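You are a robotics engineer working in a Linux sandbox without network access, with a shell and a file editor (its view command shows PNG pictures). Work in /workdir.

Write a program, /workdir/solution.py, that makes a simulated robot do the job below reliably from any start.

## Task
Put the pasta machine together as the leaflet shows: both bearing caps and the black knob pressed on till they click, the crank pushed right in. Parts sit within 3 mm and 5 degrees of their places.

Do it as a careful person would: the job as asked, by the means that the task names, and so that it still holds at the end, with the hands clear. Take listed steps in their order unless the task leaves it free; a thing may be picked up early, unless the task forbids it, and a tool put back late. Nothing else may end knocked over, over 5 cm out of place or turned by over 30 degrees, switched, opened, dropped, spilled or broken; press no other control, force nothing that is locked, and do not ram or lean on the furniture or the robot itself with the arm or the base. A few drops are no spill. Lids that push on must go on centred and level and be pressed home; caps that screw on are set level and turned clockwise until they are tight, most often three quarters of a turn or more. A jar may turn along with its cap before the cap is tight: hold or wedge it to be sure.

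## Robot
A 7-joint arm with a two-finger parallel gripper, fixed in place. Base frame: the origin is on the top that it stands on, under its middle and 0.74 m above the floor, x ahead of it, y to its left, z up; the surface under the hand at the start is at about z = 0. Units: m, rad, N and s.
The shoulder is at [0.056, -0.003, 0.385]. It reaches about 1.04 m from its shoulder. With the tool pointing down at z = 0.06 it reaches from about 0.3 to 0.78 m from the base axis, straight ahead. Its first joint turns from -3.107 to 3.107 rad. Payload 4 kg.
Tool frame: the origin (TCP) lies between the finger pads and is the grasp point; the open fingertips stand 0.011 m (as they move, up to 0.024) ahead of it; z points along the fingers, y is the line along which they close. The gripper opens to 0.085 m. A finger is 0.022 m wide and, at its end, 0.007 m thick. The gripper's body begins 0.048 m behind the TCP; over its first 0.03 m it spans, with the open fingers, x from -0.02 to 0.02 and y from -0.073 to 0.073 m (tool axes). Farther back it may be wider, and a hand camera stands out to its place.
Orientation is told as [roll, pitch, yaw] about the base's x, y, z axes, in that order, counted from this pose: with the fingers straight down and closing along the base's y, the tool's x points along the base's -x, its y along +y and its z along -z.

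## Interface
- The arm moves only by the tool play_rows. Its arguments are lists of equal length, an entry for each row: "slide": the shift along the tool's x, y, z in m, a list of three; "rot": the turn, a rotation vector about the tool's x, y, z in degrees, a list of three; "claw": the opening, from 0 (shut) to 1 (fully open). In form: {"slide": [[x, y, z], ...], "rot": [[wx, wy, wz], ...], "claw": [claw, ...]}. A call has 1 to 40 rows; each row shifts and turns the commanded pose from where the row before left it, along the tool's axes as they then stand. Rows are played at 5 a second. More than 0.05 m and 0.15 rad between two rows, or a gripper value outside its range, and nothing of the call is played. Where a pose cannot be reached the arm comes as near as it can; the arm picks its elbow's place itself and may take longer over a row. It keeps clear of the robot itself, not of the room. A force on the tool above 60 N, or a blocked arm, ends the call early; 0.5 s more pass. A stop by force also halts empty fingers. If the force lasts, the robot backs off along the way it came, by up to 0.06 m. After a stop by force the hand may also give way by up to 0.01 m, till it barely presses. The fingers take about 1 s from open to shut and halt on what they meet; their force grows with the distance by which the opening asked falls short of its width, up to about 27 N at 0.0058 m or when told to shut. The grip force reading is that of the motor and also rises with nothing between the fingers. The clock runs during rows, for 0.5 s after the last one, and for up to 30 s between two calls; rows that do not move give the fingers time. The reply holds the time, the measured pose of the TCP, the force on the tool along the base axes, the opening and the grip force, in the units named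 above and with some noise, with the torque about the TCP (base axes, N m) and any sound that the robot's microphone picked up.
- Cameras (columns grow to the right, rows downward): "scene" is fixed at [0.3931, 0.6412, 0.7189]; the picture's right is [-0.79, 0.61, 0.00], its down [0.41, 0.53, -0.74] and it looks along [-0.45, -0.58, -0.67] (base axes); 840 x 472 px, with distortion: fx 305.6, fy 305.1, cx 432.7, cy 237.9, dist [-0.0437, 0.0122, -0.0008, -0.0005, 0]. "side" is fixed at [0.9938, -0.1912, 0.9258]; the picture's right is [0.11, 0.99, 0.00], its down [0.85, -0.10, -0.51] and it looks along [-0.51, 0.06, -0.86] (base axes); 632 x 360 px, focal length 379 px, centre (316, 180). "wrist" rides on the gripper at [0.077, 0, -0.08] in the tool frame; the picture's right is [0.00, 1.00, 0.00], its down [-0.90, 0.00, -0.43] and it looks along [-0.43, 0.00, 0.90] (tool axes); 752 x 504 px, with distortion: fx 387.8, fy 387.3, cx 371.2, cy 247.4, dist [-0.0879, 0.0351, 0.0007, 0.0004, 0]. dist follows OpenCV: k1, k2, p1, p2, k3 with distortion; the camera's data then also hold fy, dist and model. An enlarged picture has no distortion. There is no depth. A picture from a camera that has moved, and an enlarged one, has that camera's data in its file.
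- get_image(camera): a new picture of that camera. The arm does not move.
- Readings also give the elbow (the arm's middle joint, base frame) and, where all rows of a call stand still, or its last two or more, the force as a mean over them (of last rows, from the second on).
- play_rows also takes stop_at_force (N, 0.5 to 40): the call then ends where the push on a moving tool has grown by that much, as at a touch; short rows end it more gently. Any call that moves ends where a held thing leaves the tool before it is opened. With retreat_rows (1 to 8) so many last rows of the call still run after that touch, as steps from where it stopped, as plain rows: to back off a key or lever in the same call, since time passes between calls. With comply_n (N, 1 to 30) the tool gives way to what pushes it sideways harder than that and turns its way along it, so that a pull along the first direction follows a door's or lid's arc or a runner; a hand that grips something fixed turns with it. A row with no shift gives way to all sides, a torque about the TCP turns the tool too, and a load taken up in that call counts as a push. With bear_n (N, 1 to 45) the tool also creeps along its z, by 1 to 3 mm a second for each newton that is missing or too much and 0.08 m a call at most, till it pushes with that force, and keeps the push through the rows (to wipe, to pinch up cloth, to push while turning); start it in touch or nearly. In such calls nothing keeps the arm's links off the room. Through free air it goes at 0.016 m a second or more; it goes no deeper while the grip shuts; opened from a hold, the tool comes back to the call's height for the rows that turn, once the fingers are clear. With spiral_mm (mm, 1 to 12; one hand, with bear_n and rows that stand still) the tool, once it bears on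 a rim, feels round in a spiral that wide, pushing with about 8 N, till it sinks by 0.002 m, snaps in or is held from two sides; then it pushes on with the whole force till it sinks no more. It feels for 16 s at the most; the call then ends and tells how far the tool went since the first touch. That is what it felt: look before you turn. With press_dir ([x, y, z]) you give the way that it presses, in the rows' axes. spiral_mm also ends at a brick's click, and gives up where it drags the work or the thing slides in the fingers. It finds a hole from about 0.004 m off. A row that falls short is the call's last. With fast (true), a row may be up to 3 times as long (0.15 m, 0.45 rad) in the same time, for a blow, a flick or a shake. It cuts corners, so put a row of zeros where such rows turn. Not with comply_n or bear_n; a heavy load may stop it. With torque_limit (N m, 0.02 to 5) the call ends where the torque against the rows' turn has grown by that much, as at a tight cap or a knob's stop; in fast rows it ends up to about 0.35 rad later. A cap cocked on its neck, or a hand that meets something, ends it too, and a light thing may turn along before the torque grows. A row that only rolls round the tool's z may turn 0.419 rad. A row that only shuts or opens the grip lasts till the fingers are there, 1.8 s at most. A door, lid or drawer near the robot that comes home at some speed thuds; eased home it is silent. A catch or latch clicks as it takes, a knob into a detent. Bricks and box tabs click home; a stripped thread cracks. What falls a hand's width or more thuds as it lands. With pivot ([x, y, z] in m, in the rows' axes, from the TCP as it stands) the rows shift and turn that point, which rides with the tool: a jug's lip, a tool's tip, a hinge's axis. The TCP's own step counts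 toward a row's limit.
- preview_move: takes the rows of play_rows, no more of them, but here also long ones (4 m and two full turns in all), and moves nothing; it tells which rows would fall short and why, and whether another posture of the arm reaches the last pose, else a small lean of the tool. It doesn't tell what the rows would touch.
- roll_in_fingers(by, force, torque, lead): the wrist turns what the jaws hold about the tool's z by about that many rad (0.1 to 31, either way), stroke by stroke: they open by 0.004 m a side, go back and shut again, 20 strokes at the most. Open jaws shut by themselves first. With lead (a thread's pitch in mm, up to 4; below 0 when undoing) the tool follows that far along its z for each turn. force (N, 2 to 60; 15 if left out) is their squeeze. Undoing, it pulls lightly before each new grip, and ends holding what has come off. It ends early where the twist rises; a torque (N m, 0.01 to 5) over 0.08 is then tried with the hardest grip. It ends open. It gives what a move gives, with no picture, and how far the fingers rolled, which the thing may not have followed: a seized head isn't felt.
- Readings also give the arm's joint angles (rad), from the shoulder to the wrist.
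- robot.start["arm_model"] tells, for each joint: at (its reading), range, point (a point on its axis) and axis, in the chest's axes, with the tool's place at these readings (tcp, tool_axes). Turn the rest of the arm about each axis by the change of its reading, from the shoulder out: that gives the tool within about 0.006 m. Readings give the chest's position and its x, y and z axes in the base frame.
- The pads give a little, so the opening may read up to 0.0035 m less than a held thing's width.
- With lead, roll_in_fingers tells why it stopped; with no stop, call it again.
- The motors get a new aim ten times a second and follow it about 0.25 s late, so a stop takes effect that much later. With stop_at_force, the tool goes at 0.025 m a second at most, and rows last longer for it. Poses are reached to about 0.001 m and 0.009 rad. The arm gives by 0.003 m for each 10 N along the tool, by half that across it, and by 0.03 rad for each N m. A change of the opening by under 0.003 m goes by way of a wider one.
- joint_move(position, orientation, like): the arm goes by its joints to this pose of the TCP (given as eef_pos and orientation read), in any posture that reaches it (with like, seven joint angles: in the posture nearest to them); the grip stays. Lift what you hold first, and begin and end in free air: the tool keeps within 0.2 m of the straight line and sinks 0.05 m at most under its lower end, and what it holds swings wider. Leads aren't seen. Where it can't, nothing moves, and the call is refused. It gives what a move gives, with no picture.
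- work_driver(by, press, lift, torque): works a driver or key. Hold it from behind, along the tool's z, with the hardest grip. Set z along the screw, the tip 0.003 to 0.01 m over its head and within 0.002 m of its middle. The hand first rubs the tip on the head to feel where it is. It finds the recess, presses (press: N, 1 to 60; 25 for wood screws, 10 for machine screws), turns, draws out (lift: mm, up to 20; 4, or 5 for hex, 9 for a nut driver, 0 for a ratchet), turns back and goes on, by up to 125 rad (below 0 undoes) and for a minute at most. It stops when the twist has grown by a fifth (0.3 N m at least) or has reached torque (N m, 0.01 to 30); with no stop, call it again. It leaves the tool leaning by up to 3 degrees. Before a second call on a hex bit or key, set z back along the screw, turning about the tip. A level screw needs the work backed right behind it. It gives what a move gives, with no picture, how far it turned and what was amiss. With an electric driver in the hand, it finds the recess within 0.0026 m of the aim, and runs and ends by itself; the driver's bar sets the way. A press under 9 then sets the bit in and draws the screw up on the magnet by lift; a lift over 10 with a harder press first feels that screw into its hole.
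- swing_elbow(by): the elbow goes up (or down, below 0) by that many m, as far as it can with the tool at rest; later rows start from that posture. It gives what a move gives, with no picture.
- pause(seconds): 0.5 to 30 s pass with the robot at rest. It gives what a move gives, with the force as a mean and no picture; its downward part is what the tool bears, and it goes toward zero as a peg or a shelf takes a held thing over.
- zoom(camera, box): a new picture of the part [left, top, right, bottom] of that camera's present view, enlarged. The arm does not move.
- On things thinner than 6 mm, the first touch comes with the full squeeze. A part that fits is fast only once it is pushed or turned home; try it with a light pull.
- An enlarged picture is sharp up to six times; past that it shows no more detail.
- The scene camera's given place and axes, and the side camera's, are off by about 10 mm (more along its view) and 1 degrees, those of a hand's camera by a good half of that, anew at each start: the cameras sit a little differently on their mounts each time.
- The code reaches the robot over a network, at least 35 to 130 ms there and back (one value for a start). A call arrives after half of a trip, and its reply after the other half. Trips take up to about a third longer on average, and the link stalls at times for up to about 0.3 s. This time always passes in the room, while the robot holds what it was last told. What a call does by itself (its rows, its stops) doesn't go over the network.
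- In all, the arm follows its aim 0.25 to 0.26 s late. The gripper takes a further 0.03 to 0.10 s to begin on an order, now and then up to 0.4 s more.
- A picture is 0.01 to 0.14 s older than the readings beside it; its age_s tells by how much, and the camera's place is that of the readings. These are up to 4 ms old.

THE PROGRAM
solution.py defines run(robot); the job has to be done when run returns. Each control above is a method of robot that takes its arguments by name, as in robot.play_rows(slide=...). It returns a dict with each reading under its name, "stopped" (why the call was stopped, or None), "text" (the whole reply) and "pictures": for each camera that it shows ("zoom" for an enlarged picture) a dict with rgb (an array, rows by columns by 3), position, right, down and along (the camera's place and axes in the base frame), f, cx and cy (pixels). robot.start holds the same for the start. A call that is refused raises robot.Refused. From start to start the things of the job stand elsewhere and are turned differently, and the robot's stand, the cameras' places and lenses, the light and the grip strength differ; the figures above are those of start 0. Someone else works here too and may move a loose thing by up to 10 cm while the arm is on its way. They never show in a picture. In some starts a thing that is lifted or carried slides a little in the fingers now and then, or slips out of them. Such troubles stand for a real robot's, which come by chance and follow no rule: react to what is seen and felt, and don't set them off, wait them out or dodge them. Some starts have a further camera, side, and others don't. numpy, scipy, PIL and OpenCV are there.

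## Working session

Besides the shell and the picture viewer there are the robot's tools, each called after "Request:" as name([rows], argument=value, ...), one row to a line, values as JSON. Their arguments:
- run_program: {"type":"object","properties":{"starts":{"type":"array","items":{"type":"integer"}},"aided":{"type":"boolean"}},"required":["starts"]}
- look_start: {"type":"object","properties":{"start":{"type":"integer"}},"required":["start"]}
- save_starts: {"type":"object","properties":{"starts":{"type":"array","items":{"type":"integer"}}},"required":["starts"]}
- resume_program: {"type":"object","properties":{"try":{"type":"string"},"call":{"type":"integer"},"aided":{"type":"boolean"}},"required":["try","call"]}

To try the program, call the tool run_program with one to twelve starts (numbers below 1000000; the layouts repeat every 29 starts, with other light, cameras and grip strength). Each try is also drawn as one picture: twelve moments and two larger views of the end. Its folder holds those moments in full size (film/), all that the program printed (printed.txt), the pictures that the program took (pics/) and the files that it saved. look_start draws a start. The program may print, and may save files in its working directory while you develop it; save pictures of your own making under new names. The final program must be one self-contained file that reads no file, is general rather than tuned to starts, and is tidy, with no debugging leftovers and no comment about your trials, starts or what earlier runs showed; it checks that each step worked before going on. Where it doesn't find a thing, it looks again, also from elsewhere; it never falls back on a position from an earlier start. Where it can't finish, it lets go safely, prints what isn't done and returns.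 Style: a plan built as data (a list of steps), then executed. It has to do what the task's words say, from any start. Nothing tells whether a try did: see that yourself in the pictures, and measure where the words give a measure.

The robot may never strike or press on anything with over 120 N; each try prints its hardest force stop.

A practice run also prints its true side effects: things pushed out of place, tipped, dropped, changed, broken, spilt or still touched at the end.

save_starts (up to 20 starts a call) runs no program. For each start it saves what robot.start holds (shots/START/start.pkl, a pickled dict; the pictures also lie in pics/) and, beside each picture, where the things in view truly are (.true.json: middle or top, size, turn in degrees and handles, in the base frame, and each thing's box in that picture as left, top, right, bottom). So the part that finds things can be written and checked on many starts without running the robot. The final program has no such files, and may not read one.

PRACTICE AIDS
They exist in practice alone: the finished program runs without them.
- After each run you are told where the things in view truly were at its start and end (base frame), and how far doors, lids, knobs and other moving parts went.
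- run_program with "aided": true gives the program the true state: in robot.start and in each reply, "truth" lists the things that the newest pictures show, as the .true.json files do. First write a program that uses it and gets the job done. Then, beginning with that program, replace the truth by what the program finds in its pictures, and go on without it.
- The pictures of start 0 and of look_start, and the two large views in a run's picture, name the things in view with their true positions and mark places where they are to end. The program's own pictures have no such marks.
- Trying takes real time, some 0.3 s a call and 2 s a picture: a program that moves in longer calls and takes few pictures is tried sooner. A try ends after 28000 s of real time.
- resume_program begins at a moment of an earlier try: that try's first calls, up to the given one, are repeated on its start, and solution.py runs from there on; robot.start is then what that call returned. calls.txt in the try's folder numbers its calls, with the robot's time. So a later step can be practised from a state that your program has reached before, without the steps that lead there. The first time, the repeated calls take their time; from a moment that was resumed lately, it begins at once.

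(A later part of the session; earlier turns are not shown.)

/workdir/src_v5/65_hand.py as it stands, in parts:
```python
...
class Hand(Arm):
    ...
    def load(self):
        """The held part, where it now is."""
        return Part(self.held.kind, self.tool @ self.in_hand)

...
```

View /workdir/runs/038_start406/film.png

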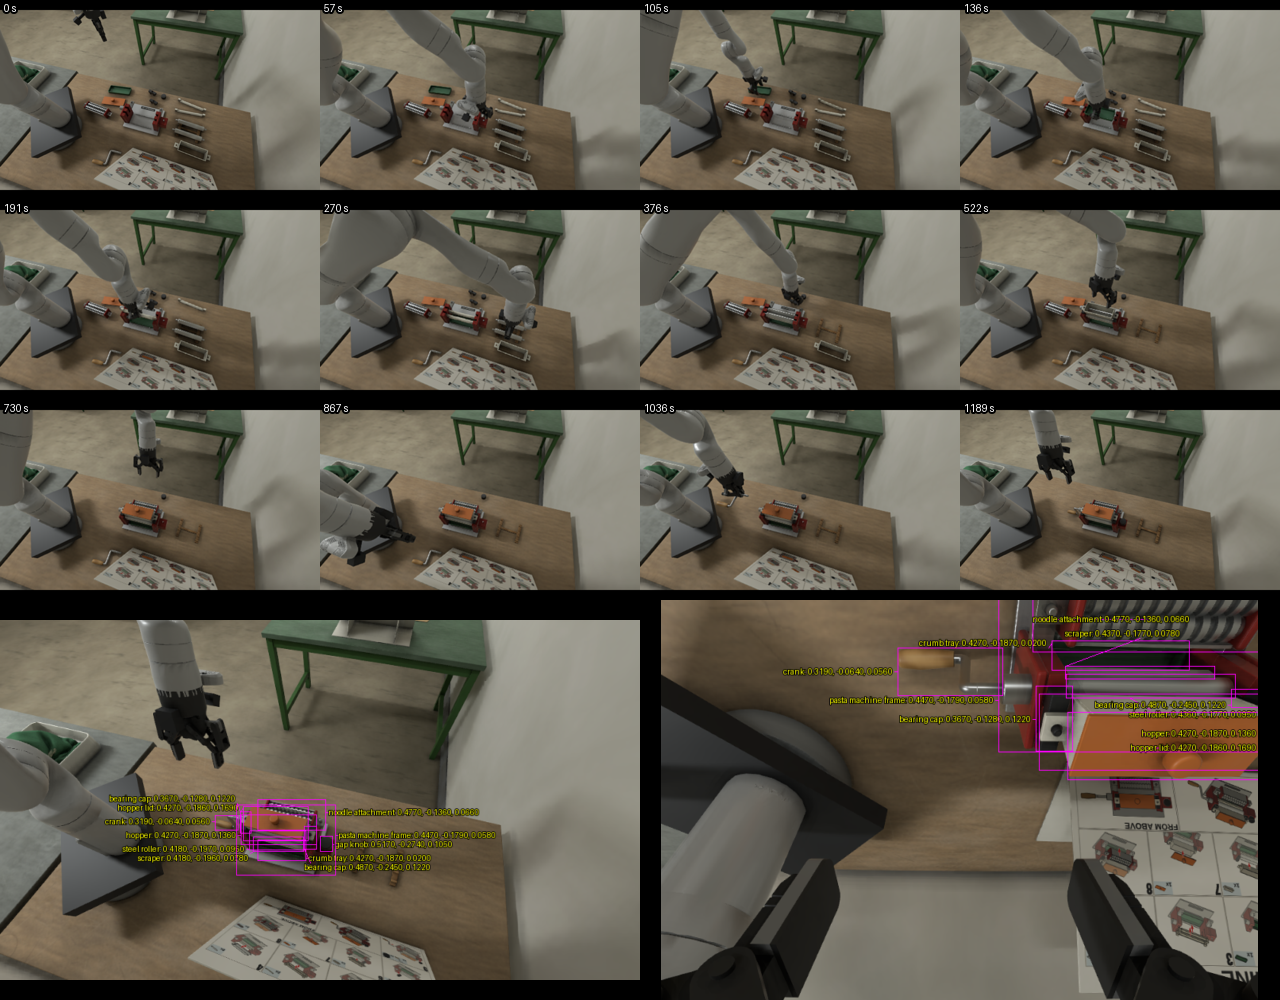

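```bash
cd /workdir && sed -n 520,1080p solution.py
```

```text
def calibrate(pictures, shape, T, others, mount):
    """Finds the pose of a shape on the table and the hand camera's true mount from several views."""
    poses = [refine([picture], shape, T, others, T, spread(7, 7, 7, 0.7, 0.7, 1.2))[0] for picture in pictures]
    doubt = np.r_[spread(20, 20, 0.1, 0.01, 0.01, 5), spread(5, 5, 8, 0.6, 0.6, 0.6)]
    for _ in range(4):
        matches = [Match(picture, shape, own, others, 5) for picture, own in zip(pictures, poses)]
        rows = np.vstack([np.c_[match.rows(T), -match.rows(picture.pose)] for picture, match in zip(pictures, matches)])
        state = np.r_[T[2, 3] * UP, np.cross(UP, -T[2, :3]), to_vector(mount)]
        if poses[0] is T:
            step = align(matches, rows, doubt, state, np.zeros((1, 12)), (1.5, 1, 0.7))
        else:
            offsets = np.concatenate([match.rows(T) @ to_vector(inv(T) @ own) for match, own in zip(matches, poses)])
            step = np.linalg.solve(rows.T @ rows + np.diag(doubt ** -2.0), rows.T @ offsets - state / doubt ** 2)
        T, mount = T @ from_vector(step[:6]), mount @ from_vector(step[6:])
        poses = [T] * len(pictures)
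        for picture in pictures:
            picture.pose = picture.stated @ mount
    return T, mount, min(match.support for match in matches)


# ---------------------------------------------------------------- the arm

SHOULDER = np.array([0.06, 0.0, 0.385])
UPPER_ARM, FOREARM, WRIST_TO_TCP = 0.4208, 0.3143, 0.3095
WRIST_RANGE, FOLDED = (0.256, 0.722), 0.2     # from the shoulder, and at least from the first joint's axis
JOINT_RANGE = np.array([[-2.6, 2.6], [-0.25, 2], [-3, 3], [0.1, 2.5], [-2.3, 2.3], [-1.95, 1.95], [-2.92, 2.92]])
STRAIGHT_WRIST = 0.25
TOOL_DOWN = turn(X, 180)


def wrist_of(T):
    return T[:3, 3] - WRIST_TO_TCP * T[:3, 2]


def joints_for(T, near=np.zeros(7)):
    """The joint angles that reach a tool pose with the elbow straight up, and the wrist twisted least from `near`."""
    x, y, z = wrist_of(T) - SHOULDER
    span = np.clip(norm([x, y, z]), 0.2, UPPER_ARM + FOREARM - 1e-4)
    elbow = np.arccos((span ** 2 - UPPER_ARM ** 2 - FOREARM ** 2) / (2 * UPPER_ARM * FOREARM))
    lean = np.arctan2(np.hypot(x, y), z) - np.arctan2(FOREARM * np.sin(elbow), UPPER_ARM + FOREARM * np.cos(elbow))
    heading = np.arctan2(y, x)
    W = (turn(Z, np.degrees(heading)) @ turn(Y, np.degrees(lean + elbow)))[:3, :3].T @ T[:3, :3]
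    twist, bend, roll = np.arctan2(-W[1, 2], W[0, 2]), np.arccos(np.clip(W[2, 2], -1, 1)), np.arctan2(W[2, 1], W[2, 0])
    if abs(wrap(twist - near[4])) > np.pi / 2:
        twist, bend, roll = twist + np.pi, -bend, roll + np.pi
    return np.array([heading, lean, 0, elbow, near[4] + wrap(twist - near[4]), bend, near[6] + wrap(roll - near[6])])


def tool_at(joints):
    heading, lean, swivel, elbow, twist, bend, roll = np.degrees(joints)
    return (pose(SHOULDER) @ turn(Z, heading) @ turn(Y, lean) @ turn(Z, -swivel) @ pose(UP * UPPER_ARM) @ turn(Y, elbow)
            @ pose(UP * FOREARM) @ turn(Z, -twist) @ turn(Y, bend) @ turn(Z, 180 - roll) @ pose(UP * WRIST_TO_TCP))


def forearm(T):
    """Points on the forearm as the arm reaches this tool pose."""
    heading, lean = joints_for(T)[:2]
    elbow = SHOULDER + carry(turn(Z, np.degrees(heading)) @ turn(Y, np.degrees(lean)), UP * UPPER_ARM)
    return (np.linspace(wrist_of(T), elbow, 12)[:, None] + 0.055 * directions(24)).reshape(-1, 3)


def postures(path, near=np.zeros(7)):
    """The joint angles at each pose of a path that the arm follows without a break."""
    found = []
    for T in path:
        joints = joints_for(T, near)
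        if abs(joints[5]) < 0.1:
            joints[4], joints[6] = near[4], near[6] + wrap(joints[4] + joints[6] - near[4] - near[6])
        near = joints
        found.append(joints)
    return np.array(found)


def reachable(*path, leeway=0.0):
    """Whether the arm can take the first of these poses and go on through the others."""
    wrists = np.array([wrist_of(T) for T in path]) - SHOULDER
    spans, slack = norm(wrists, axis=1), leeway / 10
    if (spans.min() < WRIST_RANGE[0] - slack or spans.max() > WRIST_RANGE[1] + slack
            or norm(wrists[:, :2], axis=1).min() < FOLDED - slack):
        return False
    joints = postures(path)
    twist, bend, roll = joints[:, 4:].T
    return (np.all((JOINT_RANGE[:, 0] - leeway <= joints) & (joints <= JOINT_RANGE[:, 1] + leeway))
            and np.all((np.abs(bend) > STRAIGHT_WRIST) | (np.abs(twist + roll) < JOINT_RANGE[6, 1] + leeway)))


def within_reach(T):
    """Whether the arm can come down to this pose from above."""
    return reachable(*(raised(T, T[Z, 3] + above) for above in (0.2, 0.15, 0.1, 0.06, 0.03)), T)


def strain(T):
    """How awkward the wrist's posture is."""
    twist, bend, roll = joints_for(T)[4:]
    return abs(roll) / 3 + max(0, abs(twist) - 1) + 0.8 * np.clip((STRAIGHT_WRIST + 0.1 - bend) / 0.2, 0, 1)


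def raised(T, height):
    """The pose lifted to at least this height, and drawn in or pushed out to stay within reach."""
    T = pose(UP * max(0.0, height - T[2, 3])) @ T
    x, y, z = wrist_of(T) - SHOULDER
    near, far = np.sqrt(np.maximum(np.square(WRIST_RANGE) - z * z, FOLDED ** 2))
    return pose(np.array([x, y, 0]) * (np.clip(np.hypot(x, y), near + 1e-4, far - 1e-4) / np.hypot(x, y) - 1)) @ T


def straight(A, B, step=20.0, angle=6.0):
    """Poses from A to B along a line, at most `step` mm and `angle` degrees apart."""
    distance, turned = apart(A, B)
    count = int(np.ceil(max(distance / step, turned / angle, 1e-6)))
    return [between(A, B, (i + 1) / count) for i in range(count)]


def swung(start, end):
    """The tool's poses as the joints turn evenly from one posture to another."""
    count = int(np.abs(end - start) @ [25, 25, 10, 20, 12, 12, 8]) + 2
    return [tool_at(joints) for joints in np.linspace(start, end, count)]


class Arm:
    """Moves the tool and keeps track of the pose that was last commanded."""

    def __init__(self, robot):
        self.robot, self.clicked = robot, False
        self.read(robot.start)
        self.aim = self.tool
        self.claw = 1.0

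    def read(self, reply):
        self.reply = reply
        self.tool = pose(reply['eef_pos'], Rotation.from_euler('xyz', reply['orientation']).as_matrix()) @ turn(Y, 180)
        self.joints, self.gap = np.array(reply['joint angles']), reply['finger_gap'] / MM
        self.listen(reply)

    def listen(self, reply):
        self.clicked |= any('heard' in line and 'snap' in line for line in reply['text'].splitlines())

    def call(self, control, goal, **arguments):
        """Tells whether the arm was stopped on its way to the goal."""
        try:
            self.read(getattr(self.robot, control)(**arguments))
        except self.robot.Refused as refusal:
            raise NoWay(f'the robot refused: {refusal}') from None
        stopped = self.reply['stopped']
        self.aim = self.tool if stopped else goal
        if stopped and 'left the tool' in stopped:
            raise Slip('it slipped out of the fingers')
        return bool(stopped)

    def play(self, path, **options):
        """Follows the poses. Tells whether the arm was stopped on the way."""
        poses = []
        for T in path:
            poses += straight(poses[-1] if poses else self.aim, T, 45, 8)
        for first in range(0, len(poses), 40):
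            part = poses[first:first + 40]
            steps = np.array([to_vector(inv(a) @ b) for a, b in zip([self.aim, *part], part)])
            if self.call('play_rows', part[-1], slide=steps[:, :3].tolist(), rot=np.degrees(steps[:, 3:]).tolist(),
                         claw=[self.claw] * len(part), **options):
                return True
        return False

    def check_arrival(self):
        if self.reply['stopped']:
            raise Trouble('the arm was ' + self.reply['stopped'].split(';')[0])
        if apart(self.tool, self.aim)[0] > 12:
            self.aim = self.tool
            raise Trouble('the arm fell short')

    def go(self, path):
        if path:
            self.play(path)
            self.check_arrival()

    def feel(self, goal, pace, force):
        """Goes straight to the goal, `pace` mm a row. Tells whether a touch stopped it."""
        return self.play(straight(self.aim, goal, pace, 1), stop_at_force=force)

    def settle(self, T, tolerance=0.5, tries=4):
        """Goes to a pose close by and nudges the tool till it is there."""
        self.go(straight(self.aim, T, 8, 3))
        for _ in range(tries):
            distance, angle = apart(self.tool, T)
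            if distance < tolerance and angle < 0.6 * tolerance:
                break
            self.aim = between(self.aim, self.tool, 0.7)
            self.go([T])

    def swing(self, posture, halvings=2):
        """Turns the joints evenly to a posture, in stages that each bend away little from a straight line."""
        stages = int(np.abs(posture - self.joints) @ [0.7, 0.5, 0.5, 0.5, 0.8, 0.8, 0]) + 1
        for joints in np.linspace(self.joints, posture, stages + 1)[1:]:
            T = tool_at(joints)
            angles = Rotation.from_matrix((T @ turn(Y, 180))[:3, :3]).as_euler('xyz').tolist()
            try:
                self.call('joint_move', T, position=T[:3, 3].tolist(), orientation=angles, like=joints.tolist())
            except NoWay:
                if not halvings:
                    raise
                self.swing((self.joints + joints) / 2, halvings - 1)
                self.swing(joints, halvings - 1)
            self.check_arrival()

    def fingers(self, gap):
        """Opens or shuts the fingers to this gap, in mm."""
        claw = float(np.clip(gap / 85, 0, 1))
        if claw != self.claw:
            self.claw = claw
            self.play([self.aim])


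# ---------------------------------------------------------------- finding things on the table

CELL, MARGIN = 4 * MM, 70
GRID_CORNER, GRID = np.array([-0.1, -0.8]), (275, 400)
ROUGHLY_ON_TABLE = spread(4, 4, 1, 0.2, 0.2, 3)


def chroma(picture):
    """Logarithms of red over green, of blue over green, and of green."""
    red, green, blue = np.moveaxis(np.log(cv2.GaussianBlur(picture.rgb.astype(np.float32), (0, 0), 0.7) + 4), 2, 0)
    return np.dstack([red - green, blue - green, green])


def ahead(heading, distance):
    """The place on the table at this heading and distance from under the shoulder."""
    return SHOULDER * [1, 1, 0] + distance * turn(Z, heading)[:3, X]


def table_tint(picture):
    """The colour of the table before the robot, against which all other colours are told."""
    places = np.array([ahead(heading, distance) for distance in np.linspace(0.15, 0.35, 12)
                       for heading in range(-40, 40, 2)])
    pixels = picture.project(places)
    return np.median(picture.lookup(chroma(picture), pixels[picture.lookup(picture.free, pixels) > 0]), 0)[:2]


def colour_masks(picture, tint):
    """How surely each pixel has each of the parts' colours, from -1 to 1."""
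    red, blue, light = np.moveaxis(chroma(picture) - np.float32([*tint, 0]), 2, 0)
    wood = (np.hypot(red, blue) < 0.07) & (picture.free > 0)
    light = light - np.median(light[wood] if wood.sum() > 2000 else light)
    grey = np.minimum(blue - red - 0.19, red + 0.38) / 0.06
    margins = {'pale': np.minimum(grey, (light + 0.55) / 0.15), 'black': np.minimum(grey, (-0.25 - light) / 0.15),
               'green': (-0.33 - red) / 0.08, 'red': np.minimum(red - 0.3, red + 2 * blue - 0.3) / 0.1,
               'orange': np.minimum(red - blue - 0.17, 0.6 - red - 2 * blue) / 0.06}
    return {colour: np.clip(margin, -1, 1) for colour, margin in margins.items()}


def paint_and_halo(shape, rest):
    """Points that show the colour of a thing lying this way, and points just beside it that do not."""
    paint, bulk = carry(rest, shape.paint), carry(rest, shape.skin)
    beside = bulk[:, None] + ring(Z, 0, 0, 0, 8)[::3] * MM
    beside = beside[cKDTree(bulk[:, :2]).query(beside[..., :2])[0] > 6 * MM]
    beside = beside[cKDTree(paint).query(beside)[0] < 20 * MM]
    random = np.random.default_rng(0)
    return random.permutation(paint)[:120], random.permutation(beside)[:120]


class Survey:
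    """Finds things in some pictures, leaving out what is already accounted for and what lies `beyond` the table."""

    def __init__(self, pictures, tint, known, beyond):
        self.pictures, self.known, self.beyond = pictures, [], beyond
        cells = np.c_[GRID_CORNER + CELL * np.indices(GRID).reshape(2, -1).T, np.zeros(np.prod(GRID))]
        self.on_table = beyond(cells).reshape(GRID) == 0
        self.masks = {picture: colour_masks(picture, tint) for picture in pictures}
        self.open = {picture: picture.free.copy() for picture in pictures}
        self.layers = {}
        for shape, T in known:
            self.account_for(shape, T)

    def account_for(self, shape, T):
        self.known.append((shape, T))
        self.layers.clear()
        for picture in self.pictures:
            self.open[picture][picture.cover(shape, T) > 0] = 0

    def layer(self, colour, level):
        """For each cell at this level above the table, how surely the pictures show the colour there."""
        if (colour, level) not in self.layers:
            cells = np.c_[[0, CELL, 0, 0], [CELL, 0, 0, 0], [*GRID_CORNER, level * CELL, 1]]
            votes, voters = 0, 1e-3
            for picture in self.pictures:
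                from_above = functools.partial(cv2.warpPerspective, M=picture.matrix @ cells, dsize=GRID[::-1])
                seen = from_above(self.open[picture], flags=cv2.WARP_INVERSE_MAP | cv2.INTER_NEAREST)
                shown = from_above(self.masks[picture][colour], flags=cv2.WARP_INVERSE_MAP | cv2.INTER_LINEAR)
                votes, voters = votes + seen * shown, voters + seen
            self.layers[colour, level] = np.pad(np.float32(votes / voters), MARGIN)
        return self.layers[colour, level]

    def guesses(self, shape, rest, span):
        """The few poses in which the thing would cover its colour best."""
        def mean(points, yaw):
            cells = np.rint(carry(turn(Z, yaw), points) / CELL).astype(int) + [MARGIN, MARGIN, 0]
            return sum(self.layer(shape.colour, level)[i:i + rows, j:j + columns] for i, j, level in cells) / len(cells)
        rows, columns = GRID
        paint, halo = paint_and_halo(shape, rest)
        yaws = np.arange(0, span, max(3, 0.7 / norm(np.ptp(paint[:, :2], axis=0))))
        scores = np.array([mean(paint, yaw) for yaw in yaws])
        scores = np.where((scores > 0.2) & self.on_table, scores - [mean(halo, yaw) for yaw in yaws], 0)
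        for _ in range(4):
            k, i, j = np.unravel_index(scores.argmax(), scores.shape)
            if scores[k, i, j] > 0.4:
                yield pose([*(GRID_CORNER + CELL * np.array([i, j])), 0]) @ turn(Z, yaws[k]) @ rest
            alike = np.abs(wrap(np.radians(yaws - yaws[k]) * 360 / span)) < 0.5
            scores[alike, max(i - 4, 0):i + 5, max(j - 4, 0):j + 5] = 0

    def showing(self, shape, T):
        """The pictures in which a good part of the thing is in view."""
        paint = carry(T, shape.paint)
        pictures = [p for p in self.pictures if p.lookup(self.open[p], p.project(paint)).mean() > 0.3]
        if not pictures:
            raise Trouble('it is out of sight')
        return pictures

    def likeness(self, shape, T):
        """How well the pictures show the thing's colour and its outline at this pose, each from 0 to 1."""
        colours, edges = [], []
        for picture in self.showing(shape, T):
            pixels = picture.project(carry(T, shape.paint))
            pixels = pixels[picture.lookup(self.open[picture], pixels) > 0]
            colours.append(picture.lookup(self.masks[picture][shape.colour], pixels) > -0.3)
            match = Match(picture, shape, T, self.known, 4)
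            inside = cv2.erode(picture.cover(shape, T), np.ones((5, 5), np.uint8))
            edges.append(match.hit[picture.lookup(inside, picture.project(match.points)) == 0])
        return np.concatenate(colours).mean(), np.concatenate(edges).mean()

    def find(self, shape, rests=(np.eye(4),), span=360):
        """Where the thing lies, in one of its ways of resting, or None."""
        best, found = 1.4, None
        for rank, rest in enumerate(rests):
            for T in self.guesses(shape, rest, span):
                with contextlib.suppress(Trouble):
                    pictures, middle = self.showing(shape, T), pose(carry(T, shape.middle))
                    T = refine(pictures, shape, T, self.known, middle, ROUGHLY_ON_TABLE)[0]
                    colour, outline = self.likeness(shape, T)
                    merit = colour + outline - 0.15 / len(pictures) - 0.05 * rank
                    if merit > best and min(colour, outline) > 0.5:
                        best, found = merit, flat(T @ inv(rest)) @ rest
        if found is not None:
            self.account_for(shape, found)
        return found


# ---------------------------------------------------------------- finding a part that lies anyhow

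VIEWPOINTS = directions(200)
FACES_DOWN = Rotation.from_euler('xy', [(0, 0), (0, 0), (90, 0), (-90, 0), (180, 0), (0, 90), (0, -90)], degrees=True)
TURNS_OVER = [*Rotation.create_group('O').as_matrix(), *(turn(X, angle)[:3, :3] for angle in (45, 135, 225, 315))]
ANYHOW = spread(2.5, 2.5, 2.5, 5, 2.5, 2.5)
SLANTS = 8


@functools.cache
def sketches(shape, count=48):
    """For each viewpoint, points on the edges that show from there, and the edges' directions."""
    table = []
    for direction in VIEWPOINTS:
        points, along, contour = shape.visible_edges(shape.middle + 0.3 * direction, MM)
        worth = np.cumsum(np.where(contour, 1, 0.4) * norm(np.cross(along, direction), axis=1))
        picked = np.searchsorted(worth, (np.arange(count) + 0.5) / count * worth[-1])
        table.append([points[picked] - shape.middle, along[picked]])
    return np.float32(table)


class Clues:
    """What one picture shows of a colour, and of edges, that the known things do not account for."""

    def __init__(self, picture, mask, known):
        self.picture, self.matrix = picture, np.float32(picture.matrix)
        depth, on_thing = picture.depth(known)
        self.depth = np.where(picture.free > 0, depth + 6 * MM, 0)
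        widespread = cv2.blur(np.maximum(mask, 0), (141, 141))
        self.colour = cv2.GaussianBlur(np.minimum(mask, np.where(on_thing, 0, 1 - 1.2 * widespread)), (0, 0), 2)

        edges = cv2.Canny(np.uint8(picture.tones), 16, 36, L2gradient=True) * picture.free
        for shape, T in known:
            with contextlib.suppress(Trouble):
                others = [other for other in known if other[1] is not T]
                for pixel in picture.project(outline_in(picture, shape, T, others, 1.5 * MM)[0]):
                    cv2.circle(edges, np.rint(pixel).astype(int), 2, 0, -1)
        rise = cv2.Sobel(picture.tones, -1, 1, 0) + 1j * cv2.Sobel(picture.tones, -1, 0, 1)
        slant = np.angle(-gaussian_filter((rise ** 2).sum(2), 1.5))
        self.edges = np.zeros((SLANTS, *edges.shape), np.float16)
        for k in range(SLANTS):
            alike = (edges > 0) & (np.abs(wrap(slant - 2 * np.pi * k / SLANTS)) < 0.6)
            nearness = 1 / (1 + (cv2.distanceTransform(np.uint8(~alike), cv2.DIST_L2, 3) / 3.5) ** 2)
            self.edges[k] = nearness - 0.7 * cv2.blur(nearness, (61, 61))

    def locate(self, points):
        """The pixels of projected points, and which of the points are in plain view."""
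        pixels = points[..., :2] / np.maximum(points[..., 2:], MM)
        u, v = np.moveaxis(np.clip(pixels + 0.5, 0, np.float32(self.picture.size - 1)).astype(np.int32), -1, 0)
        return u, v, points[..., 2] < self.depth[v, u]

    def colour_at(self, points):
        u, v, seen = self.locate(carry(self.matrix, points))
        return self.colour[v, u] * seen

    def outline(self, shape, turns, middles):
        """How well the edges match the shape at each of these poses."""
        towards = np.einsum('ni,nij->nj', np.float32(self.picture.eye) - middles, turns)
        sketch = sketches(shape)[(towards @ np.float32(VIEWPOINTS).T).argmax(1)]
        points, along = np.moveaxis(sketch @ np.swapaxes(self.matrix[:, :3] @ turns, 1, 2)[:, None], 1, 0)
        u, v, seen = self.locate(points + carry(self.matrix, middles)[:, None])
        slant = np.arctan2(along[..., 1] - np.float32(v) * along[..., 2], along[..., 0] - np.float32(u) * along[..., 2])
        return np.mean(self.edges[np.rint(slant * (SLANTS / np.pi)).astype(int) % SLANTS, v, u] * seen, 1, np.float32)


class Swarm:
    """Many trial poses of a shape, as turns and places of its middle, which move to where the clues are."""

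    def __init__(self, shape, clues, beyond):
        self.shape, self.clues, self.beyond, self.random = shape, clues, beyond, np.random.default_rng()
        self.paint = np.float32(self.random.permutation(shape.paint)[:16] - shape.middle)
        self.hull = np.float32(shape.hull - shape.middle)
        self.turns = self.middles = self.merits = None

    def lowest(self, turns):
        return (turns[:, Z] @ self.hull.T).min(1)

    def colour(self, turns, middles):
        points = self.paint @ np.swapaxes(turns, 1, 2) + middles[:, None]
        return np.mean([clue.colour_at(points).mean(1) for clue in self.clues], 0)

    def merit(self, turns, middles):
        amiss = (np.maximum(0, -middles[:, Z] - self.lowest(turns)) + self.beyond(middles)) / (20 * MM)
        outline = np.mean([clue.outline(self.shape, turns, middles) for clue in self.clues], 0)
        return outline + 0.4 * self.colour(turns, middles) - amiss

    def jolts(self, count, size):
        return np.float32(Rotation.from_rotvec(self.random.normal(size=(count, 3)) * size).as_matrix())

    def scatter(self, centre, batches=15, count=20_000):
        """Starts from the best of many poses round the centre, most of them about level and where the colour shows."""
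        random, kept = self.random, []
        offsets = random.uniform([-0.25, -0.25, 0], [0.25, 0.25, 0.2], (batches * count, 3))
        places = np.float32(centre * [1, 1, 0] + offsets)
        coloured = np.mean([clue.colour_at(places) for clue in self.clues], 0)
        chance = np.exp(5 * coloured - places[:, Z] / 0.1 - self.beyond(places) / 0.01)
        for _ in range(batches):
            turns = (self.jolts(count, random.exponential(0.25, (count, 1))) @ self.jolts(count, 9 * UP)
                     @ random.choice(np.float32(FACES_DOWN.as_matrix()), count))
            middles = random.choice(places, count, p=chance / chance.sum())
            middles -= np.einsum('nij,nj->ni', turns, random.choice(self.paint, count))
            middles[:, Z] = np.maximum(middles[:, Z], -self.lowest(turns))
            likely = np.argsort(-self.colour(turns, middles))[:count // 2]
            likely = likely[np.argsort(-self.merit(turns[likely], middles[likely]))[:300]]
            kept.append((turns[likely], middles[likely]))
        self.turns, self.middles = map(np.concatenate, zip(*kept))

    def turn_over(self, poses, copies=6):
        """Starts from these poses, each turned over in all ways."""
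        self.turns = np.float32([T[:3, :3] @ R for T in poses for R in TURNS_OVER] * copies)
        self.middles = np.float32([carry(T, self.shape.middle) for T in poses for _ in TURNS_OVER] * copies)

    def climb(self, survivors, rounds=90):
        """Jolts each pose again and again and keeps what fits better, while the worst poses drop out."""
        arms = np.maximum(norm(np.ptp(self.hull, axis=0) * (1 - np.eye(3)), axis=1), 0.03)
        merits, turns, middles = self.merit(self.turns, self.middles), self.turns, self.middles
        counts = np.geomspace(len(merits), survivors, rounds).astype(int)
        for count, size in zip(counts, np.geomspace(8 * MM, MM, rounds)):
            order = np.argsort(-merits)[:count]
            merits, turns, middles = merits[order], turns[order], middles[order]
            sizes = self.random.exponential(size, (count, 1))
            strides = sizes * self.random.normal(size=(count, 3)) * np.sqrt(arms.max() / arms)
            new_turns = turns @ self.jolts(count, 1.2 * sizes / arms)
            new_middles = middles + np.einsum('nij,nj->ni', turns, np.float32(strides))
            new_merits = self.merit(new_turns, new_middles)
            better = new_merits > merits
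            merits[better], turns[better], middles[better] = new_merits[better], new_turns[better], new_middles[better]
        self.merits, self.turns, self.middles = merits, turns, middles

    def leaders(self, count, distance):
        """The best poses, no two of which put the shape within this distance of the same place."""
        found, outlines = [], []
        for i in np.argsort(-self.merits):
            T = pose(self.middles[i], Rotation.from_matrix(self.turns[i]).as_matrix()) @ pose(-self.shape.middle)
            points = carry(T, self.shape.hull)
            if all(other.query(points)[0].max() > distance for other in outlines):
                found.append(T)
                outlines.append(cKDTree(carry(T, np.vstack([self.shape.hull, self.shape.skin]))))
                if len(found) == count or self.merits[i] < 0.6 * self.merits.max():
                    break
        return found


@dataclass
class Sighting:
    pose: np.ndarray
    evidence: float = 0            # what speaks for it: edge points that the pictures show, less those that they lack
    share: float = 0               # that evidence against the most that such a thing in plain view could give


def sight(survey, shape, T):
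    """The pose made exact, with what speaks for it."""
    pictures = [picture for picture in survey.pictures if in_view(picture, shape, T, survey.known)]
    if pictures:
        with contextlib.suppress(Trouble):
            for _ in range(2):
                T = refine(pictures, shape, T, survey.known, T @ pose(shape.middle), ANYHOW, wide=False)[0]
            evidence = sum(Match(picture, shape, T, survey.known, 4).evidence for picture in pictures)
            most = sum(Match(picture, shape, T, [], 4).worth.sum() / 2 for picture in pictures)
            return Sighting(T, evidence, evidence / most)
    return Sighting(T)


def in_view(picture, shape, T, others):
    with contextlib.suppress(Trouble):
        return len(outline_in(picture, shape, T, others, 4 * MM)[0]) > 15
    return False


def sightings(survey, shape, centre, hints):
    """The likeliest poses of a thing that lies anyhow round the centre; the best comes first."""
    clues = [Clues(picture, survey.masks[picture][shape.colour], survey.known) for picture in survey.pictures]
    swarm = Swarm(shape, clues, survey.beyond)
    swarm.scatter(centre)
    swarm.climb(300)
    swarm.turn_over([*hints, *swarm.leaders(4, 20 * MM)])
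    swarm.climb(len(swarm.turns) // 3)
    found = [sight(survey, shape, T) for T in (*hints, *swarm.leaders(8, 5 * MM))]
    best = max(found, key=lambda sighting: sighting.evidence).pose @ pose(shape.middle)
    found += [sight(survey, shape, best @ turn(X, angle) @ pose(-shape.middle)) for angle in (90, 180, 270)]
    return sorted(found, key=lambda sighting: -sighting.evidence)


# ---------------------------------------------------------------- the plan

EITHER_END = turn(Z, 0), turn(Z, 180)


def across(axis, width, *points):
    """Holds whose pads close along this axis on these points: each as axes whose y is that line, and the width."""
    line = turn(Z, 90), np.eye(4), turn(X, 90)
    return [(shift(*point) @ line[axis], width) for point in points]


def slantwise(angle, width, *points):
    """Holds whose closing line is turned by this angle from y toward z."""
    return [(shift(*point) @ turn(X, angle), width) for point in points]


def all_round(width, *points):
    """Holds on a rod that lies along x."""
    return [hold for angle in range(0, 180, 15) for hold in slantwise(angle, width, *points)]


@dataclass(frozen=True, eq=False)
class Kind:
    """A sort of part: how it looks, how it may lie, and how the fingers hold it."""
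    name: str
    shape: Shape
    width: float                   # between the pads, mm
    hold: tuple                    # middle of the patch that the pads press on, mm
    depth: float                   # how far below that the fingertips may go, mm
    tilt: float = 15               # the tilt of the hand that shows the held part best, degrees
    sides: tuple = EITHER_END      # the sides from which the hand may take it
    offsets: tuple = (0,)          # other holds along the part, mm
```

```bash
cd /workdir && python3 - <<'E'
import json,glob
for f in sorted(glob.glob('shots/0/pics/*true.json')+glob.glob('start0/pics/*true.json')):
    d=json.load(open(f))
    L=d if isinstance(d,list) else d.get('things',d)
    for t in L:
        if 'frame' in str(t.get('name','')): print(f,t)
E
ls shots | tr '\n' ' '; echo; awk '{print}' runs/038_start406/calls.txt | sed -n '400,627p' | awk '{printf "%s:%s:%s ", $1,$2,substr($4,1,4)} END{print ""}'; ls runs/038_start406/pics | tail -90 | grep png | tr '\n' ' '
```

```text
shots/0/pics/000_scene.true.json {'name': 'pasta machine frame', 'centre': [0.455, -0.172, 0.058], 'size': [0.268, 0.16, 0.115], 'yaw': 135.0, 'tilt': 0, 'foot_top_z': [0.0, 0.115], 'box': [207, 242, 304, 308]}
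shots/0/pics/000_side.true.json {'name': 'pasta machine frame', 'centre': [0.455, -0.172, 0.058], 'size': [0.268, 0.16, 0.115], 'yaw': 135.0, 'tilt': 0, 'foot_top_z': [0.0, 0.115], 'box': [254, 127, 347, 225]}
shots/0/pics/000_wrist.true.json {'name': 'pasta machine frame', 'centre': [0.455, -0.172, 0.058], 'size': [0.268, 0.16, 0.115], 'yaw': 135.0, 'tilt': 0, 'foot_top_z': [0.0, 0.115], 'box': [381, 181, 590, 376]}
0 1 10 11 12 13 14 15 16 17 18 19 2 20 21 22 23 24 25 26 27 28 3 4 5 6 7 8 9 
400:610.9:play 401:613.7:join 402:616.1:join 403:618.3:play 404:618.5:get_ 405:620.1:play 406:620.2:get_ 407:621.2:play 408:622.3:play 409:623.1:play 410:623.9:play 411:625.2:play 412:627.9:play 413:630.5:join 414:632.7:join 415:634.6:play 416:634.7:get_ 417:637.5:join 418:639.4:join 419:639.5:get_ 420:642.4:join 421:642.6:get_ 422:646.8:join 423:647.0:get_ 424:651.3:join 425:651.6:get_ 426:656.2:join 427:656.3:get_ 428:664.9:join 429:666.9:join 430:667.1:get_ 431:672.2:join 432:672.4:get_ 433:673.8:play 434:676.1:join 435:677.1:play 436:677.3:get_ 437:689.1:join 438:689.2:get_ 439:691.8:join 440:691.9:get_ 441:694.5:join 442:696.7:join 443:696.8:get_ 444:704.5:join 445:709.6:join 446:709.8:get_ 447:712.8:join 448:715.2:join 449:715.3:get_ 450:718.3:join 451:720.7:join 452:720.8:get_ 453:723.9:join 454:726.4:join 455:726.5:get_ 456:729.8:join 457:730.0:get_ 458:733.0:join 459:735.4:join 460:735.5:get_ 461:771.8:join 462:771.9:get_ 463:774.9:join 464:777.4:join 465:777.5:get_ 466:780.3:join 467:782.5:join 468:782.6:get_ 469:785.2:join 470:787.3:join 471:787.4:get_ 472:790.8:join 473:791.0:get_ 474:795.7:join 475:795.8:get_ 476:822.9:join 477:825.0:join 478:825.1:get_ 479:832.0:join 480:833.1:play 481:833.2:get_ 482:846.5:play 483:850.7:join 484:850.8:get_ 485:853.0:join 486:854.9:join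 487:855.0:get_ 488:857.4:join 489:857.5:get_ 490:864.8:join 491:867.4:join 492:869.9:join 493:870.0:get_ 494:872.5:join 495:874.4:join 496:874.5:get_ 497:880.9:join 498:881.0:get_ 499:882.5:play 500:884.5:join 501:886.3:join 502:886.5:get_ 503:888.0:play 504:889.8:join 505:891.5:join 506:892.5:play 507:892.6:get_ 508:896.8:join 509:897.0:get_ 510:925.2:join 511:932.1:join 512:932.2:get_ 513:965.8:play 514:969.8:join 515:973.4:join 516:977.0:join 517:979.0:play 518:979.2:get_ 519:999.3:join 520:1001.1:play 521:1001.2:get_ 522:1003.0:play 523:1004.7:join 524:1006.2:play 525:1007.0:play 526:1007.2:get_ 527:1009.3:play 528:1010.2:play 529:1011.4:play 530:1012.5:play 531:1012.6:get_ 532:1019.9:play 533:1036.5:join 534:1038.7:play 535:1038.8:get_ 536:1040.8:play 537:1040.9:get_ 538:1041.9:play 539:1043.7:play 540:1043.9:get_ 541:1045.2:play 542:1047.0:play 543:1047.2:get_ 544:1048.3:play 545:1049.6:play 546:1050.7:play 547:1052.2:join 548:1053.8:play 549:1054.0:get_ 550:1059.0:join 551:1063.2:join 552:1063.3:get_ 553:1068.5:join 554:1072.7:join 555:1074.1:play 556:1077.3:play 557:1078.2:play 558:1079.0:play 559:1079.8:play 560:1081.1:play 561:1082.9:play 562:1083.7:play 563:1084.6:play 564:1089.6:play 565:1090.6:play 566:1091.9:play 567:1093.9:play 568:1095.1:join 569:1096.9:play 570:1097.0:get_ 571:1102.0:join 572:1106.2:join 573:1106.3:get_ 574:1110.6:join 575:1112.8:join 576:1112.9:get_ 577:1114.5:play 578:1116.8:join 579:1117.6:play 580:1118.5:play 581:1118.7:get_ 582:1120.8:play 583:1121.7:play 584:1122.9:play 585:1123.9:play 586:1124.0:get_ 587:1126.0:play 588:1128.8:join 589:1129.8:play 590:1129.9:get_ 591:1131.4:play 592:1131.5:get_ 593:1133.3:play 594:1134.1:play 595:1135.8:play 596:1135.9:get_ 597:1137.0:play 598:1139.2:play 599:1139.3:get_ 600:1140.4:play 601:1141.7:play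 602:1143.0:play 603:1145.1:join 604:1146.5:play 605:1146.6:get_ 606:1149.4:join 607:1151.6:join 608:1151.8:get_ 609:1155.0:join 610:1157.5:join 611:1157.6:get_ 612:1160.2:join 613:1162.5:join 614:1162.6:get_ 615:1167.7:join 616:1167.8:get_ 617:1172.2:join 618:1172.3:get_ 619:1175.0:play 620:1177.4:join 621:1179.5:join 622:1181.0:play 623:1181.1:get_ 624:1183.8:join 625:1185.9:join 626:1186.0:get_ 627:1189.0:play 
509_wrist.png 512_wrist.png 515_wrist.png 518_wrist.png 520_wrist.png 522_wrist.png 526_wrist.png 529_wrist.png 532_wrist.png 535_wrist.png 537_wrist.png 542_wrist.png 545_wrist.png 547_wrist.png 551_wrist.png 556_wrist.png 558_wrist.png 562_wrist.png 569_wrist.png 572_wrist.png 577_wrist.png 582_wrist.png 587_wrist.png 589_wrist.png 592_wrist.png 595_wrist.png 601_wrist.png 604_wrist.png 623_wrist.png 626_wrist.png 629_wrist.png 634_wrist.png 639_wrist.png 643_wrist.png 645_wrist.png 649_wrist.png 652_wrist.png 658_wrist.png 662_wrist.png 665_wrist.png 668_wrist.png 670_wrist.png 672_wrist.png 677_wrist.png 680_wrist.png 
```

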